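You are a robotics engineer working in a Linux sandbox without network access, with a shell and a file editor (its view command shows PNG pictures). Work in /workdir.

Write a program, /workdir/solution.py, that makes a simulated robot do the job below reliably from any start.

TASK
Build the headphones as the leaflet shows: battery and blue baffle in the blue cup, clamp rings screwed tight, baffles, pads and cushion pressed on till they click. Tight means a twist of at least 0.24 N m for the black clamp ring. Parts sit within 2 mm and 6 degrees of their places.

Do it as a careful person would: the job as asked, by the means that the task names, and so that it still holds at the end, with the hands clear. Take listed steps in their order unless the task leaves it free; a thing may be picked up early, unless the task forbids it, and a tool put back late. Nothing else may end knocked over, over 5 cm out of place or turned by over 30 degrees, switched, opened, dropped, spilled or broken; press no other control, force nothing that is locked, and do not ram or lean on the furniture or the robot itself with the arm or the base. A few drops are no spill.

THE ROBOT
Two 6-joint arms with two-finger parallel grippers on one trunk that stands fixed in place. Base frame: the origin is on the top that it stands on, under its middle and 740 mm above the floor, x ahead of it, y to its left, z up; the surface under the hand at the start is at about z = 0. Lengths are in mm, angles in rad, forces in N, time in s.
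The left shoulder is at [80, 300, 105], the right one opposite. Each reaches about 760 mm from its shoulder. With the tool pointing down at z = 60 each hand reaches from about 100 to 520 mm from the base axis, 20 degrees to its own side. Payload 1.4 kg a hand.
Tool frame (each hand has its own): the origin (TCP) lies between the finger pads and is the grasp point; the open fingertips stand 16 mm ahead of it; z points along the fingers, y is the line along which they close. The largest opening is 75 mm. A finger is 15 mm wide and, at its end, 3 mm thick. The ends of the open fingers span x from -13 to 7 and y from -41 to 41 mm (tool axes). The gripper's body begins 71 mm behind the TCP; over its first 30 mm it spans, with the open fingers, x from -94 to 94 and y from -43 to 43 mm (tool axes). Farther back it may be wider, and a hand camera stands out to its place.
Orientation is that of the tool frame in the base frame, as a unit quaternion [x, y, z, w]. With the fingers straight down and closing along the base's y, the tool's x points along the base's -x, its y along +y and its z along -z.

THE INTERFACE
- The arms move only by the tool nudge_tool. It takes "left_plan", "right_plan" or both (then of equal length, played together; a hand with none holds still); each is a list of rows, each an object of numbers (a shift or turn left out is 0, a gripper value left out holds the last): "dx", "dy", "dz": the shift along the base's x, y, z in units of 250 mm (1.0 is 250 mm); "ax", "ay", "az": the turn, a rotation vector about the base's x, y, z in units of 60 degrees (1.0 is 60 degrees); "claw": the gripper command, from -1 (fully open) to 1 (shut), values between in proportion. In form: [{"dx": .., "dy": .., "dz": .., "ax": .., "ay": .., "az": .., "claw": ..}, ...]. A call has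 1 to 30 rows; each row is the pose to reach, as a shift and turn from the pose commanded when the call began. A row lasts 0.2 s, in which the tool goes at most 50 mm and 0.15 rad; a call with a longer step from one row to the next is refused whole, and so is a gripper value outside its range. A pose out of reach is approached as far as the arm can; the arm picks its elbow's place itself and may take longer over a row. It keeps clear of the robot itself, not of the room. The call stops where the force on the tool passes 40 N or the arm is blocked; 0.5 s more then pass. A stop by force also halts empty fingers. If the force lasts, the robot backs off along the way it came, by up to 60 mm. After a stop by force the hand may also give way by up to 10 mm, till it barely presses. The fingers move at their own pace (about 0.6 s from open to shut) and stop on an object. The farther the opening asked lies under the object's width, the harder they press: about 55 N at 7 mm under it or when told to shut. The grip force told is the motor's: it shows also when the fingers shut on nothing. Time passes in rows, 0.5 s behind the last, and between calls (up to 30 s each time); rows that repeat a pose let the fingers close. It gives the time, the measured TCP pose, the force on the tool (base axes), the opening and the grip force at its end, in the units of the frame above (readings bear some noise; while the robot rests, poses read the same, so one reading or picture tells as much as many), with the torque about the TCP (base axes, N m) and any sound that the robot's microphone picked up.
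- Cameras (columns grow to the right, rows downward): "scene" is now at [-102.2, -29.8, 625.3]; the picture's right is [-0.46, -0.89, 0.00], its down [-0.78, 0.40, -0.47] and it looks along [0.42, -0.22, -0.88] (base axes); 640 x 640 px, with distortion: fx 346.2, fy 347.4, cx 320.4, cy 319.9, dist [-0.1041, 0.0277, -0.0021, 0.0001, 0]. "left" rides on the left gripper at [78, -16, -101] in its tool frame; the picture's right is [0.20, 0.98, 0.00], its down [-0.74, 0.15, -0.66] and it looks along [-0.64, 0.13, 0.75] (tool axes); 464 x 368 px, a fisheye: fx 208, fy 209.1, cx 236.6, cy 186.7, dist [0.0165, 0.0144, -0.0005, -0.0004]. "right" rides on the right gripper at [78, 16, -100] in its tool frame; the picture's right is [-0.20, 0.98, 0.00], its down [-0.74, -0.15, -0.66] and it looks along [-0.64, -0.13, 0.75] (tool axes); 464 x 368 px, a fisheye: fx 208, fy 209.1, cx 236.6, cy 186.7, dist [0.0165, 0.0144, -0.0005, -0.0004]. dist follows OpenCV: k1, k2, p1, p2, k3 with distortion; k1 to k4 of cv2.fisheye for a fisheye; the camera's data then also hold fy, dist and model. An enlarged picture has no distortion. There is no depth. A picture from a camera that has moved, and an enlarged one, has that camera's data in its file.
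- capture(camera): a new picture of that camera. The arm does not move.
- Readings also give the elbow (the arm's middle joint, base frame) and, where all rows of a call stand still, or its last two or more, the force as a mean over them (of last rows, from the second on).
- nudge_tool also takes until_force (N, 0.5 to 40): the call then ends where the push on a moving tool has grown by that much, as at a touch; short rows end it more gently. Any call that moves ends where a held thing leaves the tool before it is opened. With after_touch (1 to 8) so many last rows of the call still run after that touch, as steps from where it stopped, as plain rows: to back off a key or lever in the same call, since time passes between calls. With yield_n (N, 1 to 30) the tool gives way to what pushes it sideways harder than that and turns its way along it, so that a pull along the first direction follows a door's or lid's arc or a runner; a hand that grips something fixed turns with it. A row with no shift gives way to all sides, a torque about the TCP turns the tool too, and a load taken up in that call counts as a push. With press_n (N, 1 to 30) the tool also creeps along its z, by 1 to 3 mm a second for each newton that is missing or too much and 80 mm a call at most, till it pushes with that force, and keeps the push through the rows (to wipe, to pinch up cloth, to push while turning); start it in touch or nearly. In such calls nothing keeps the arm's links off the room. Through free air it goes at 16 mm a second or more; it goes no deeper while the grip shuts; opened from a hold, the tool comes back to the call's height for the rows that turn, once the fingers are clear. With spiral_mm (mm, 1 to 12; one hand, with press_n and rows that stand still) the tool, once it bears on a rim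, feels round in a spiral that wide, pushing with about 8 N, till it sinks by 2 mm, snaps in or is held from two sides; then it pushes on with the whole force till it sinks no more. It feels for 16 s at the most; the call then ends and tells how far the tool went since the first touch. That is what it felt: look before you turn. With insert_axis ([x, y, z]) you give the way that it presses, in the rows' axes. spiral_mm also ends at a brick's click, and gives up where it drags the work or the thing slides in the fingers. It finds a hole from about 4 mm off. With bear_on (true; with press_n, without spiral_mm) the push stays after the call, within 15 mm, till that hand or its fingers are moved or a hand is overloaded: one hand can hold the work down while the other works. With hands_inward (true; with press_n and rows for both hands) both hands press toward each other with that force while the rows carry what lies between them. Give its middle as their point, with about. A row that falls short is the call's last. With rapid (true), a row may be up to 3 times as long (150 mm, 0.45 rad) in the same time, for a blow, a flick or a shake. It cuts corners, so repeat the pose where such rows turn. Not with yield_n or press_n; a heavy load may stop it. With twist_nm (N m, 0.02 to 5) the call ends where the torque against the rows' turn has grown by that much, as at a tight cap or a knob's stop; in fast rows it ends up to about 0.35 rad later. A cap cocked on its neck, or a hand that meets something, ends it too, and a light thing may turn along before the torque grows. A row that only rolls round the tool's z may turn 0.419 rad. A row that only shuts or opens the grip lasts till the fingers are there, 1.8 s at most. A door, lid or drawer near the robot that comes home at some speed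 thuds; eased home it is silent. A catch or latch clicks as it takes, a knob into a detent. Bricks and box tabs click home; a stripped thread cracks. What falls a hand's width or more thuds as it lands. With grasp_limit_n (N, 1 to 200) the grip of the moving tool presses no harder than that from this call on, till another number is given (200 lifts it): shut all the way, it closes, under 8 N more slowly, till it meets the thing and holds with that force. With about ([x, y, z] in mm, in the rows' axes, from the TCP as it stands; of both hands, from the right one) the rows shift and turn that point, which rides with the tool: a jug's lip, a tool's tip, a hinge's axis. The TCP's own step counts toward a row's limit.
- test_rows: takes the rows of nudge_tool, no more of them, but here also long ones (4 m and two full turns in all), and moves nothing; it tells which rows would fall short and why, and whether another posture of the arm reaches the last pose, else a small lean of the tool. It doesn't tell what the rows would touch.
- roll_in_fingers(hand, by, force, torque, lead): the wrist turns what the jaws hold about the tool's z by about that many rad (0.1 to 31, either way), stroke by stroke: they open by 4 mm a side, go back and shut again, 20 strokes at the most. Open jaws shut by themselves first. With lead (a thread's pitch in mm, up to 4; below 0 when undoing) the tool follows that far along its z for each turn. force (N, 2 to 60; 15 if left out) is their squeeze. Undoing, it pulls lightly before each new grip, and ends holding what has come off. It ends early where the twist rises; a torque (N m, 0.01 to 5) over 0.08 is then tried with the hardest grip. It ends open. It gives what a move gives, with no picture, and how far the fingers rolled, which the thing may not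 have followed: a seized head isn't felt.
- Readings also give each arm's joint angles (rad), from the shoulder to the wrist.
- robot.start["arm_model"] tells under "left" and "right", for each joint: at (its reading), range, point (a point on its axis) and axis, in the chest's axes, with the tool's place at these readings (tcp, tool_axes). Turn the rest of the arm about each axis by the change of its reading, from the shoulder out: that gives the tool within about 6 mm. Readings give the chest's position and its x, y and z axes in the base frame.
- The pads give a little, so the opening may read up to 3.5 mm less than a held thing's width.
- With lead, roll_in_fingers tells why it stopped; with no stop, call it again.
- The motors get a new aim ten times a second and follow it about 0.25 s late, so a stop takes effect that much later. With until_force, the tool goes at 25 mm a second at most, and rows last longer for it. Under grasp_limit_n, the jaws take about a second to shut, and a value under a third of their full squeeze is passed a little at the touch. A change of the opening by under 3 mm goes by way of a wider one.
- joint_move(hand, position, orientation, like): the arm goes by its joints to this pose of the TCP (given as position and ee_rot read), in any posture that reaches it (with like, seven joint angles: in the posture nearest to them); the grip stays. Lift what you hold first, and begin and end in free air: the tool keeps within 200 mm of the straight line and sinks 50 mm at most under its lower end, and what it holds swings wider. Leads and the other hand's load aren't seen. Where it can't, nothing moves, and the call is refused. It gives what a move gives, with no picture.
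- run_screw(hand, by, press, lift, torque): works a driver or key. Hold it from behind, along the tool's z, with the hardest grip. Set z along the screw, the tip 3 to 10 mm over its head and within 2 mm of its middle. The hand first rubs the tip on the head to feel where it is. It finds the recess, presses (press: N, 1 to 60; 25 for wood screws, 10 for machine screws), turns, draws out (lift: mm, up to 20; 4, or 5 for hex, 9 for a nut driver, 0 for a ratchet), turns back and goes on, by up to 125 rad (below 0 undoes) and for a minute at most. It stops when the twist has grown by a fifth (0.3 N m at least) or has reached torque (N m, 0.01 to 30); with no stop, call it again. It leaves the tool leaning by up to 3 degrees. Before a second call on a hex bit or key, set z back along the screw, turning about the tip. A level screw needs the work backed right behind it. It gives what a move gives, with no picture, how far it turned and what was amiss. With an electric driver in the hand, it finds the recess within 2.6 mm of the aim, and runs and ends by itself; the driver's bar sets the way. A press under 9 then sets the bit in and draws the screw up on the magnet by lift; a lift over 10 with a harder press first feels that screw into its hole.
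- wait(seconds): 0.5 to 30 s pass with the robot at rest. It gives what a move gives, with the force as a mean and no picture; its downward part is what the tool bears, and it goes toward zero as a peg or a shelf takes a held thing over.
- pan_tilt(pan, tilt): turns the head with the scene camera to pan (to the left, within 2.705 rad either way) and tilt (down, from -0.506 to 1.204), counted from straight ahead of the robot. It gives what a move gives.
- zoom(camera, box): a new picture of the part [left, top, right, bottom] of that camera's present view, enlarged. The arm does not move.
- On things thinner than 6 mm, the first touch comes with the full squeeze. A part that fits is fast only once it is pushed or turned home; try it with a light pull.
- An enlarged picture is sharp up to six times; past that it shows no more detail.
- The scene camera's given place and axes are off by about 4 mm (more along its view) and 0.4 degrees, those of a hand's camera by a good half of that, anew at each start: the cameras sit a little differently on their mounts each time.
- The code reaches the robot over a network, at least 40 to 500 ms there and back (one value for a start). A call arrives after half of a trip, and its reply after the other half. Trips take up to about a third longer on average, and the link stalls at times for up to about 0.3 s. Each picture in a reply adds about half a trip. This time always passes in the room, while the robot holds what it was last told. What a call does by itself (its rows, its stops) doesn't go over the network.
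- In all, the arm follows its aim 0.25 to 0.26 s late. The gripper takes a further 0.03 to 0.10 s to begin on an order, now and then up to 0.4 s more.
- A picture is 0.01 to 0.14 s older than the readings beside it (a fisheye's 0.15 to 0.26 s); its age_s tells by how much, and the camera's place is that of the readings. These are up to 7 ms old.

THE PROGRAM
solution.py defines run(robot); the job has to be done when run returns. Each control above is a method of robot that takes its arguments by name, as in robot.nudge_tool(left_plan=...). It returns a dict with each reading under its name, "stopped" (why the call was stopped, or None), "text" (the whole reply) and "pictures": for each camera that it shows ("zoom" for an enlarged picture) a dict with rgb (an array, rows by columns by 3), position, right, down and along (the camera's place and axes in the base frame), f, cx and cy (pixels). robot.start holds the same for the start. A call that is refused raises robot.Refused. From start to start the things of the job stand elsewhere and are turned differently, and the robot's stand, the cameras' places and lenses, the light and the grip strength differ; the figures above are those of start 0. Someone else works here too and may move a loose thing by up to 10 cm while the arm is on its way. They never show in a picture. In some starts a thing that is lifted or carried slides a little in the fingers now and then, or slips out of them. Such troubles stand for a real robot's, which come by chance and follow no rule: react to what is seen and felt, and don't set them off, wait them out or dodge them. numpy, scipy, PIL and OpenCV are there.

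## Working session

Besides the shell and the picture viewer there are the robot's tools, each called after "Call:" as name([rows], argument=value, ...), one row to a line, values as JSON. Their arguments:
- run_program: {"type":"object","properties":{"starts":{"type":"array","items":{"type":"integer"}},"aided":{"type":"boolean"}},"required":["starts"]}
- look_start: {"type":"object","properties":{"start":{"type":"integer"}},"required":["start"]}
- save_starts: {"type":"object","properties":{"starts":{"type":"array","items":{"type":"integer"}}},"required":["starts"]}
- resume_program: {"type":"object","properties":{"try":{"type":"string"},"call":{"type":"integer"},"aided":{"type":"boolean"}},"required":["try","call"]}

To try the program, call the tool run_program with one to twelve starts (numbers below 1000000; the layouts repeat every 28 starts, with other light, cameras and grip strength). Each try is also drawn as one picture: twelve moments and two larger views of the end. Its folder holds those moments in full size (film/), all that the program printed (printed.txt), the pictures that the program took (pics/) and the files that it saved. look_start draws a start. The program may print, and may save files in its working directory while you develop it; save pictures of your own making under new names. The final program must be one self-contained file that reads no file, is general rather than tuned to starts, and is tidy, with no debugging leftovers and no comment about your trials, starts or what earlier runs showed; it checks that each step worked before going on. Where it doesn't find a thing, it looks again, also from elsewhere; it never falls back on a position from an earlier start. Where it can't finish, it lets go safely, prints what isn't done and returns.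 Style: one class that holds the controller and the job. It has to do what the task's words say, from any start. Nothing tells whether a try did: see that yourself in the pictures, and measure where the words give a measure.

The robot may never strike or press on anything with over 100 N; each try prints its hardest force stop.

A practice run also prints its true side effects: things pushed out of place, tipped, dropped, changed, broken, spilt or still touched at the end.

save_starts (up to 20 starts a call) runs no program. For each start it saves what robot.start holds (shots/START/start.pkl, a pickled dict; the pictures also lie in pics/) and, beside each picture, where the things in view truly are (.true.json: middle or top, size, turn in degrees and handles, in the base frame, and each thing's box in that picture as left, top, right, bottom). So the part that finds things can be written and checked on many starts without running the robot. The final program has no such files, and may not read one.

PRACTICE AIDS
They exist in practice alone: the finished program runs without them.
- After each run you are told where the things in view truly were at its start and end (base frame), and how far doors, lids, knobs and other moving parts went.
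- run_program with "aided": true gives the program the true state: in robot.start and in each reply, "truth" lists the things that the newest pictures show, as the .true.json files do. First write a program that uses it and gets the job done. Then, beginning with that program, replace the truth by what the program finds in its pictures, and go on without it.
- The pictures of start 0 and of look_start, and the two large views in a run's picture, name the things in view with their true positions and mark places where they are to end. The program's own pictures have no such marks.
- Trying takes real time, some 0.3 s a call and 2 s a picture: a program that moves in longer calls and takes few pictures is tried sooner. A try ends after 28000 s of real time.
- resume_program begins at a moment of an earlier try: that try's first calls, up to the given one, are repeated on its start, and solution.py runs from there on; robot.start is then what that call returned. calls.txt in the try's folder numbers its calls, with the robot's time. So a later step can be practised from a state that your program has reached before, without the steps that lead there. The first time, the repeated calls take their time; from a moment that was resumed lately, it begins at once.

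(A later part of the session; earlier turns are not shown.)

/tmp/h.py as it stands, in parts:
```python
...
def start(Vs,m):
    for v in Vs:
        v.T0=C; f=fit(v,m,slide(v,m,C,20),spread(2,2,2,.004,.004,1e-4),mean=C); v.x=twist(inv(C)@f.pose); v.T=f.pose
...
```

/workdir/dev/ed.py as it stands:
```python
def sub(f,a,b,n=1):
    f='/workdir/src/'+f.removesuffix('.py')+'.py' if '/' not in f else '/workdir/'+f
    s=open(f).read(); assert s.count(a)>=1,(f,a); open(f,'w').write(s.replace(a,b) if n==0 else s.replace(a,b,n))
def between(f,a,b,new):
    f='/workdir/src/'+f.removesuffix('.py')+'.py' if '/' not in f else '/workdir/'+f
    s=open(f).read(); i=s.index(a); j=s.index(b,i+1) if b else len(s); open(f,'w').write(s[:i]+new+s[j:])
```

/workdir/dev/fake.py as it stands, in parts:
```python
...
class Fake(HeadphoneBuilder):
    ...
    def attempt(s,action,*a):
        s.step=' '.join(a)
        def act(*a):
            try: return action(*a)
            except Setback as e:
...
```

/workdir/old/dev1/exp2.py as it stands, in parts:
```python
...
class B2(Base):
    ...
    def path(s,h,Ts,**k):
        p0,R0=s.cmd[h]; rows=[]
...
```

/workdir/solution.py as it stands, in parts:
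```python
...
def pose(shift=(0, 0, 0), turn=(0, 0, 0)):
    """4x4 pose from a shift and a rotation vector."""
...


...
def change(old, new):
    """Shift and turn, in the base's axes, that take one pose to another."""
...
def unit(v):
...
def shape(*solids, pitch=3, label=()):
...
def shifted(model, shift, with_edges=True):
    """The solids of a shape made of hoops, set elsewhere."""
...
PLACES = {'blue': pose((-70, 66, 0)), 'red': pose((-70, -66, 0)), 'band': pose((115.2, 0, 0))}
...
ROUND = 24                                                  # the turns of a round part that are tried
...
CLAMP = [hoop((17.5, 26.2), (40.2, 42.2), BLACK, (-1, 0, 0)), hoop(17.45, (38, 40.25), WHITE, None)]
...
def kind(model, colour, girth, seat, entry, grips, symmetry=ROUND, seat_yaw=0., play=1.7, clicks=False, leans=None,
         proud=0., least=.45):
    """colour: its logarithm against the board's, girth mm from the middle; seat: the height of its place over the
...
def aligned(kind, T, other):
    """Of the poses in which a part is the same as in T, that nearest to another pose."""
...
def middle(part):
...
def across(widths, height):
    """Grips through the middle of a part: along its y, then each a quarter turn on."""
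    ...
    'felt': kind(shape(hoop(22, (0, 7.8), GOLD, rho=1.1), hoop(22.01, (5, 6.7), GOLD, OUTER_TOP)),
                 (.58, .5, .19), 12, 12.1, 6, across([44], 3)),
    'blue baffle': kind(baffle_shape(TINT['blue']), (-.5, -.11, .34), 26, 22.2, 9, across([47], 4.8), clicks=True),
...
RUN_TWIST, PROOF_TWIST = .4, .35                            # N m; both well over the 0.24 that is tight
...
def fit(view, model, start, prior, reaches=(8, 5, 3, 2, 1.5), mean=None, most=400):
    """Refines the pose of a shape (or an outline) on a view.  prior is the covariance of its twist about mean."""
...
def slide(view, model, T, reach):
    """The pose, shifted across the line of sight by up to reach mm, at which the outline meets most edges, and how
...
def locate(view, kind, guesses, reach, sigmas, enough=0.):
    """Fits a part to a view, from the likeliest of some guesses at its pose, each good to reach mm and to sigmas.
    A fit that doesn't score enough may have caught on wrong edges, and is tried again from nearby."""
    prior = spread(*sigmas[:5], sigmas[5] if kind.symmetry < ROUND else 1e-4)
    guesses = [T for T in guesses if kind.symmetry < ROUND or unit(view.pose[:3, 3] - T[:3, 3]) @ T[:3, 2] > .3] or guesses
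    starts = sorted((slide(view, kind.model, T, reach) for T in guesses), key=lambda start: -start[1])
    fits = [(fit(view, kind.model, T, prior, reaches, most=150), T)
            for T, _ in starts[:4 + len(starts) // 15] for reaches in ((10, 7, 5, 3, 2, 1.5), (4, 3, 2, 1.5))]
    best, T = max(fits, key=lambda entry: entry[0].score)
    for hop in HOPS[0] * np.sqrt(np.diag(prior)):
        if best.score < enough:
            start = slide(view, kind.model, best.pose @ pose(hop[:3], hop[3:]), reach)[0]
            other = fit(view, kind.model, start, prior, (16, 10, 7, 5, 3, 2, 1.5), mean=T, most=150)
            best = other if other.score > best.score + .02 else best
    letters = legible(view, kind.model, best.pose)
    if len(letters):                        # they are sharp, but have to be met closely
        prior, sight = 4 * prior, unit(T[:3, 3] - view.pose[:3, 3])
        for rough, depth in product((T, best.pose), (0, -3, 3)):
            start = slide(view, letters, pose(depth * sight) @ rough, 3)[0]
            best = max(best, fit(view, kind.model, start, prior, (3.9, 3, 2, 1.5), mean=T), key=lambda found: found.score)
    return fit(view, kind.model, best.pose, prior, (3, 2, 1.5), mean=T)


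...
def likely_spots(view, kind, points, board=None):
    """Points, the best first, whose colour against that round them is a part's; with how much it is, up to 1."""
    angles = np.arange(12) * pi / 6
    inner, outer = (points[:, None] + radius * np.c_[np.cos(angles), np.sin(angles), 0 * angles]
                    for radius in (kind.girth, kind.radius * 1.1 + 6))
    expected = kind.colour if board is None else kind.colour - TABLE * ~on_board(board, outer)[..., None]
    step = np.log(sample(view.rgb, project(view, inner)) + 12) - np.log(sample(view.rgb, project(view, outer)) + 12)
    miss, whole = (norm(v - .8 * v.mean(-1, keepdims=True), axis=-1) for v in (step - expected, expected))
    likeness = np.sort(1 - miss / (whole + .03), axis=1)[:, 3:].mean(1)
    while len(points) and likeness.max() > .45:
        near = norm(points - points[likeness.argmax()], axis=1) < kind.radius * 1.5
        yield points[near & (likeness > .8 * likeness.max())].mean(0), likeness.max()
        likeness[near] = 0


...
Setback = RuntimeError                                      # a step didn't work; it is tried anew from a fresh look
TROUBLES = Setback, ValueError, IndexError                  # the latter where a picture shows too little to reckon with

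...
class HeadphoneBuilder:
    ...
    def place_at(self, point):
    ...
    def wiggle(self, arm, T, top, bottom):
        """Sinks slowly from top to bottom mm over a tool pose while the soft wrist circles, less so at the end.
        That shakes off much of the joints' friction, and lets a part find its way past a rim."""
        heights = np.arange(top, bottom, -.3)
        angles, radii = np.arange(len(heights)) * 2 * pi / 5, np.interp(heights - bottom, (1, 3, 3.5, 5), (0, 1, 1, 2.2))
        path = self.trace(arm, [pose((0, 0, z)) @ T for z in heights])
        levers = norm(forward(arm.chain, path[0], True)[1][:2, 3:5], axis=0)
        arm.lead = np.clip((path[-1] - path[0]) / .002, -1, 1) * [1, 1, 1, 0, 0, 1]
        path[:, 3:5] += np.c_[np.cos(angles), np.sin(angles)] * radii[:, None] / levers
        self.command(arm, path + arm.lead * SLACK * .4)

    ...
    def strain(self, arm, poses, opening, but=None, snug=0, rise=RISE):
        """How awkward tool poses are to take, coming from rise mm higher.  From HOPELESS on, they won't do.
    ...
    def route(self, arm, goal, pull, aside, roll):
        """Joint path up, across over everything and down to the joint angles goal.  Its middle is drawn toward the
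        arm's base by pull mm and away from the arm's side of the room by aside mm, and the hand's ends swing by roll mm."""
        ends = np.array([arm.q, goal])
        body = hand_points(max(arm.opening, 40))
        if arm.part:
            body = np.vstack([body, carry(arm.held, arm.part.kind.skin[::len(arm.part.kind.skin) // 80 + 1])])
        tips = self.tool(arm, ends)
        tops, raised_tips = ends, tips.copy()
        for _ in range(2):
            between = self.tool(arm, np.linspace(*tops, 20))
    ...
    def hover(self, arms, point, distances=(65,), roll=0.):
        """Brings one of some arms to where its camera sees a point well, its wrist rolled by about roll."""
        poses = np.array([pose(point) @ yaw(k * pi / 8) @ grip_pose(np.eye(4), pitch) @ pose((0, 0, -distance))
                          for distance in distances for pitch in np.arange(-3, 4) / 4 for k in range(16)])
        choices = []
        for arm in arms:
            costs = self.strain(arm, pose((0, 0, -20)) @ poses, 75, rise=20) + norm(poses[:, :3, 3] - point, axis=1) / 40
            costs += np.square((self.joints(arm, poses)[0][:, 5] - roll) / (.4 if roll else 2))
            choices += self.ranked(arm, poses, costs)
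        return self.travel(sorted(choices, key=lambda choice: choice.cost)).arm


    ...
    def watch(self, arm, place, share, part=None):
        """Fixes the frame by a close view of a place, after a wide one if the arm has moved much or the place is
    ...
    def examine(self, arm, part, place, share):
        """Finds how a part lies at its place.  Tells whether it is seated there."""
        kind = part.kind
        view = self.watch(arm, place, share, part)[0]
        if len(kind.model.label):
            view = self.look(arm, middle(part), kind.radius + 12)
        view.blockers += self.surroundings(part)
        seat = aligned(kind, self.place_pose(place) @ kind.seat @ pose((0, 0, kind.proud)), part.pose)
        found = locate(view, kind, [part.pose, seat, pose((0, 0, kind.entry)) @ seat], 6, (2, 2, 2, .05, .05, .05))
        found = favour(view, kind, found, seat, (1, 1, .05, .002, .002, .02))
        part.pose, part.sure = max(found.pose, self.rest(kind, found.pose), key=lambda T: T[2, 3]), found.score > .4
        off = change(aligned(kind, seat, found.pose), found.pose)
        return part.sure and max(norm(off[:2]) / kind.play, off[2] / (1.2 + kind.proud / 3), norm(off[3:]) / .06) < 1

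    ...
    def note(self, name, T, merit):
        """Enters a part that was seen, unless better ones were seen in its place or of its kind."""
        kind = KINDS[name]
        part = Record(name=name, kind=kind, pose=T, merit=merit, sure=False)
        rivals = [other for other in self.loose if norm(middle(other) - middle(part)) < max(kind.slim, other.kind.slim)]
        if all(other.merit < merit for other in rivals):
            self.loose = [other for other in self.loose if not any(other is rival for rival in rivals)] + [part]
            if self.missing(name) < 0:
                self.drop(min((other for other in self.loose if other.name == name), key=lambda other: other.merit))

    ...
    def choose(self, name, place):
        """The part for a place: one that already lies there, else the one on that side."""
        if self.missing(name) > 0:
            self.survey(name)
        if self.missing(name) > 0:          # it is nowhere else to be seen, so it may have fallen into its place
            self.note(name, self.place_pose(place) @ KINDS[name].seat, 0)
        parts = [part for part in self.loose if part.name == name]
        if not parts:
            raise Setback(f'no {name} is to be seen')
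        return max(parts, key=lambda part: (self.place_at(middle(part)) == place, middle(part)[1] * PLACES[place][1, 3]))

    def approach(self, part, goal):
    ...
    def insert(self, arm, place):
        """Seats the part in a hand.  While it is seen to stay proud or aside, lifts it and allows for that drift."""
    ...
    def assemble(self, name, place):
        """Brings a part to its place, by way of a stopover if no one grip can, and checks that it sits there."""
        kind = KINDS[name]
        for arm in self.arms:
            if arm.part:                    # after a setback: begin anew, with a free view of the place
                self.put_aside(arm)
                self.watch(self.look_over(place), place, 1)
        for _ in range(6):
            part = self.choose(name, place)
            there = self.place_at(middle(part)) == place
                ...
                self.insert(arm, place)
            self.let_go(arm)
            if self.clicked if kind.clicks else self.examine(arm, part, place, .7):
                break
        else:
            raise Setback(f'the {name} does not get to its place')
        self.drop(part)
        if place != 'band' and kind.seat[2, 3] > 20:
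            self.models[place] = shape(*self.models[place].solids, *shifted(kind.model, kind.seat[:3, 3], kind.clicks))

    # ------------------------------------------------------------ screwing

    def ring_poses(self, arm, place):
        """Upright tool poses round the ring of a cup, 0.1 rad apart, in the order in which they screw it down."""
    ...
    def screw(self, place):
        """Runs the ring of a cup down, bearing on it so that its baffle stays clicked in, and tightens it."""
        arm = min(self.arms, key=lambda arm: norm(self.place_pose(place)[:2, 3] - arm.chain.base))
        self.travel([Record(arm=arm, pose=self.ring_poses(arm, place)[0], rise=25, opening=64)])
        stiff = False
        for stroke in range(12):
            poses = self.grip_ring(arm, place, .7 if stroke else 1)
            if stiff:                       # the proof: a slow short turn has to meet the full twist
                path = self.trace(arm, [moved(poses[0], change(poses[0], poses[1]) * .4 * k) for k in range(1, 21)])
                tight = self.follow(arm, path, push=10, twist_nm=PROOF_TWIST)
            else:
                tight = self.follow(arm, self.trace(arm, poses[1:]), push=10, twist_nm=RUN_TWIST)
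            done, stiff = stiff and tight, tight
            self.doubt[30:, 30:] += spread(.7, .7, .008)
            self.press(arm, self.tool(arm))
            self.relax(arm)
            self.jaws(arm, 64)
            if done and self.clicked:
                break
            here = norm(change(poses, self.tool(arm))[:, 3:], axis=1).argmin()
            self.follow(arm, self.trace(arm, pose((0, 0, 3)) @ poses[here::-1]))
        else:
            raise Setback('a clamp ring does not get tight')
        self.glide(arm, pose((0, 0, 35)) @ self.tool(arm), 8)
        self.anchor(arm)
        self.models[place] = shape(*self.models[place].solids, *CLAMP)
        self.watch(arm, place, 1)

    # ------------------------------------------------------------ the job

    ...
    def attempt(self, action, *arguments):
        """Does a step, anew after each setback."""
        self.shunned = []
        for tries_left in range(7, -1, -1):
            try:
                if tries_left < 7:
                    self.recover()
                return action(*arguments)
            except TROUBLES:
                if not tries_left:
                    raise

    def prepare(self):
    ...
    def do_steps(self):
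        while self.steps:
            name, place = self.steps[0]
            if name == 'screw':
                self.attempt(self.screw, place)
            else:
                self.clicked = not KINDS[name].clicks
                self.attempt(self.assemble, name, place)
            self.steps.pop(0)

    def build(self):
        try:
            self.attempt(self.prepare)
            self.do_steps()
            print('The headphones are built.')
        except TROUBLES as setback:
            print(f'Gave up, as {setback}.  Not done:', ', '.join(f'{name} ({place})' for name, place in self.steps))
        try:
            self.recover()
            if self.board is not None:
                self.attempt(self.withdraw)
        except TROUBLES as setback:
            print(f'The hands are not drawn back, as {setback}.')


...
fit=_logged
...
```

```bash
cd /workdir; python3 - <<'E'
import sys; sys.path.insert(0,'dev')
from ed import *
sub('30_vision','''    guesses = [T for T in guesses if kind.symmetry < ROUND or unit(view.pose[:3, 3] - T[:3, 3]) @ T[:3, 2] > .3] or guesses
    starts = sorted((slide(view, kind.model, T, reach) for T in guesses), key=lambda start: -start[1])
''','''    facing = [T for T in guesses if kind.symmetry < ROUND or unit(view.pose[:3, 3] - T[:3, 3]) @ T[:3, 2] > .3]
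    starts = sorted((slide(view, kind.model, T, reach) for T in facing or guesses), key=lambda start: -start[1])
''')
sub('30_vision','''            best = max(best, fit(view, kind.model, start, prior, (3.9, 3, 2, 1.5), mean=T), key=lambda found: found.score)
''','''            other = fit(view, kind.model, start, prior, (3.9, 3, 2, 1.5), mean=T)
            best = other if other.score > best.score else best
''')
sub('30_vision','''    angles = np.arange(12) * pi / 6
    inner, outer''','''    if not len(points):
        return
    angles = np.arange(12) * pi / 6
    inner, outer''')
sub('30_vision','while len(points) and likeness.max() > .45:','while likeness.max() > .45:')
sub('50_arm','''        angles, radii = np.arange(len(heights)) * 2 * pi / 5, np.interp(heights - bottom, (1, 3, 3.5, 5), (0, 1, 1, 2.2))
''','''        angles = np.arange(len(heights)) * 2 * pi / 5
        radii = np.interp(heights - bottom, (1, 3, 3.5, 5), (0, 1, 1, 2.2))
''')
sub('50_arm','''TROUBLES = Setback, ValueError, IndexError                  # the latter where a picture shows too little to reckon with''',
'''TROUBLES = Setback, ValueError, IndexError, cv2.error       # the others where a picture shows too little to reckon with''')
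sub('60_plan','''        arm's base by pull mm and away from the arm's side of the room by aside mm, and the hand's ends swing by roll mm."""''',
'''        arm's base by pull mm and away from its side of the room by aside mm; the hand's ends swing by roll mm."""''')
sub('60_plan','''            costs = self.strain(arm, pose((0, 0, -20)) @ poses, 75, rise=20) + norm(poses[:, :3, 3] - point, axis=1) / 40
''','''            costs = self.strain(arm, pose((0, 0, -20)) @ poses, 75, rise=20)
            costs += norm(poses[:, :3, 3] - point, axis=1) / 40
''')
sub('90_job','''        return max(parts, key=lambda part: (self.place_at(middle(part)) == place, middle(part)[1] * PLACES[place][1, 3]))
''','''        side = PLACES[place][1, 3]
        return max(parts, key=lambda part: (self.place_at(middle(part)) == place, middle(part)[1] * side))
''')
sub('25_parts','12, 12.1, 6, across([44], 3)),','12, 12.1, 6, across([44], 3), play=1.4),')
sub('70_look','''        off = change(aligned(kind, seat, found.pose), found.pose)
        return part.sure''','''        off = part.off = change(aligned(kind, seat, found.pose), found.pose)
        return part.sure''')
sub('80_find','pose=T, merit=merit, sure=False)','pose=T, merit=merit, sure=False, off=None)')
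sub('90_job','''by way of a stopover if no one grip can, and checks that it sits there."""''','''by way of a stopover if no one grip can, and tells how it sits there."""''')
sub('90_job','''*shifted(kind.model, kind.seat[:3, 3], kind.clicks))
''','''*shifted(kind.model, kind.seat[:3, 3], kind.clicks))
        if kind.clicks:
            return 'clicked in'
        return f'seated within {norm(part.off[:3]):.1f} mm and {np.degrees(norm(part.off[3:])):.0f} degrees'
''')
sub('90_job','''        self.models[place] = shape(*self.models[place].solids, *CLAMP)
        self.watch(arm, place, 1)
''','''        self.models[place] = shape(*self.models[place].solids, *CLAMP)
        self.watch(arm, place, 1)
        return f'tight, meets {PROOF_TWIST} N m'
''')
sub('90_job','''            except TROUBLES:
                if not tries_left:
                    raise
''','''            except TROUBLES as setback:
                if not tries_left:
                    raise
                print(f'Trying anew, as {setback}.')
''')
sub('90_job','''                self.attempt(self.screw, place)
''','''                finding = self.attempt(self.screw, place)
''')
sub('90_job','''                self.attempt(self.assemble, name, place)
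            self.steps.pop(0)
''','''                finding = self.attempt(self.assemble, name, place)
            print(f'{name} ({place}): {finding}')
            self.steps.pop(0)
''')
E
awk 'length>120 {print FILENAME": "FNR": "length": "$0}' src/*.py; cat src/*.py > solution.py; python3 -c "import solution"; cat dev/fk; head -c 1500 dev/fake.py; grep -n -B2 -A3 "^# ------" solution.py | head -80
```

```text
#!/bin/bash
# fk seed layouts...
cd /workdir/dev; export OMP_NUM_THREADS=1 OPENBLAS_NUM_THREADS=1; s=$1; shift
echo "$@" | tr ' ' '\n' | xargs -P 2 -n 1 python3 fake.py $s 2>&1 | sort -n | cut -c1-${W:-420}
"""kinematic dry run of the whole job with perfect perception"""
from lab import *
import core
LAY=pickle.load(open('/workdir/dev/layouts.pkl','rb'))
HS=np.array([[-1,37,-4,21],[1,-39,-1,17],[-37,45,-43,24],[-38,-56,-30,9],[4,61,-53,13],[-3,-55,-53,21],[83,21,-97,7],[85,19,-135,27],[67,17,-114,27],[-31,-13,-97,52],[10,0,-70,10],[-85,0,-70,12],[-82,60,-67,18],[-75,-53,-68,26.]])
def box(P,lo,hi):
    g=np.maximum(np.array(lo)-P,P-np.array(hi)); return norm(np.maximum(g,0),axis=-1)+np.minimum(g.max(-1),0)
def body_gap(arm,Q):
    T=forward(arm.chain,Q); L=link_poses(arm.chain,Q)[1]; B=np.r_[arm.chain.base,0]
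    H=HS[:,:3]*[1,-arm.side,1]; H[:6,1]-=np.sign(H[:6,1])*(75-arm.opening)/2*np.array([1,1,.5,.5,.5,.5]); P=carry(T,H); U=unit(L[:,2]-L[:,1])[:,None]; V=P-L[:,1][:,None]; s=np.clip(dot(V,U),0,260)
    P1=carry(np.array([yaw(-q[0]) for q in Q]),P-B)
    return (np.min([box(P-B,(-25.9,-98.8,-99),(25.9,98.8,59.2)),box(P1,(-36,-23.5,-99),(34.3,23.5,141)),norm(V-s[...,None]*U,axis=-1)-37.8],0)-HS[:,3]).min(1)
core.locate=lambda view,kind,g,*a:Record(pose=g[0],score=1.); core.favour=lambda view,kind,found,*a:found
class Fake(HeadphoneBuilder):
    def __init__(s,n,seed=0):
        st=pickle.load(open('/workdir/shots/%d/start.pkl'%n,'rb')); super().__init__(Record(start=st,Refused=KeyError)); F,P,miss=LAY[n]; s.n=n; s.rng=np.random.default_rng(seed*100+n)
        s.board=pose((*F,12)); s.leaflet=s.board@LEAFLET_AT; s.make_homes(); s.notes=[]; s.nrows=0; s.worst=99; s.asks=0; s.ste14-
15-
16:# ---------------------------------------------------------------- poses
17-
18-def pose(shift=(0, 0, 0), turn=(0, 0, 0)):
19-    """4x4 pose from a shift and a rotation vector."""
--
89-
90-
91:# ---------------------------------------------------------------- shapes
92-
93-ALL, TOP, OUTER, INNER_TOP, OUTER_TOP = (0, 0, 0), (0, 0, 1), (1, 0, 0), (-1, 0, 1), (1, 0, 1)
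94-
--
183-
184-
185:# ---------------------------------------------------------------- the kit, the board and the hand
186-
187-BROWN, GOLD, GREEN, ORANGE = (1, 0, -1), (.5, .5, -1), (-1, 1, 0), (1, .3, -1.3)
188-WHITE, BLACK, GREY = (.6, .6, .6), (-.6, -.6, -.6), (0, 0, 0)
--
391-
392-
393:# ---------------------------------------------------------------- vision
394-
395-RAY = np.array([.4, .8, 1.3, 2, 3, 4.5, 6.5, 9, 12, 15, 18, 21, 25, 29, 34, 40, 48, 58, 70])
396-RAY = np.r_[-RAY[::-1], 0, RAY]
--
610-
611-
612:# ---------------------------------------------------------------- kinematics
613-
614-JOINTS = [0, 1, 3, 4, 5, 6]                                 # the real ones among the seven angles read
615-SLACK = np.array([5, 12, 12, 6, 6, 6]) * 1e-3               # how far friction keeps each joint behind its command
--
679-
680-
681:# ---------------------------------------------------------------- the controller and the job
682-
683-Setback = RuntimeError                                      # a step didn't work; it is tried anew from a fresh look
684-TROUBLES = Setback, ValueError, IndexError, cv2.error       # the others where a picture shows too little to reckon with
```

```bash
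cd /workdir; cp -r src old/src_046; cmp <(cat src/*.py) solution.py && echo plain
```

```text
plain
```

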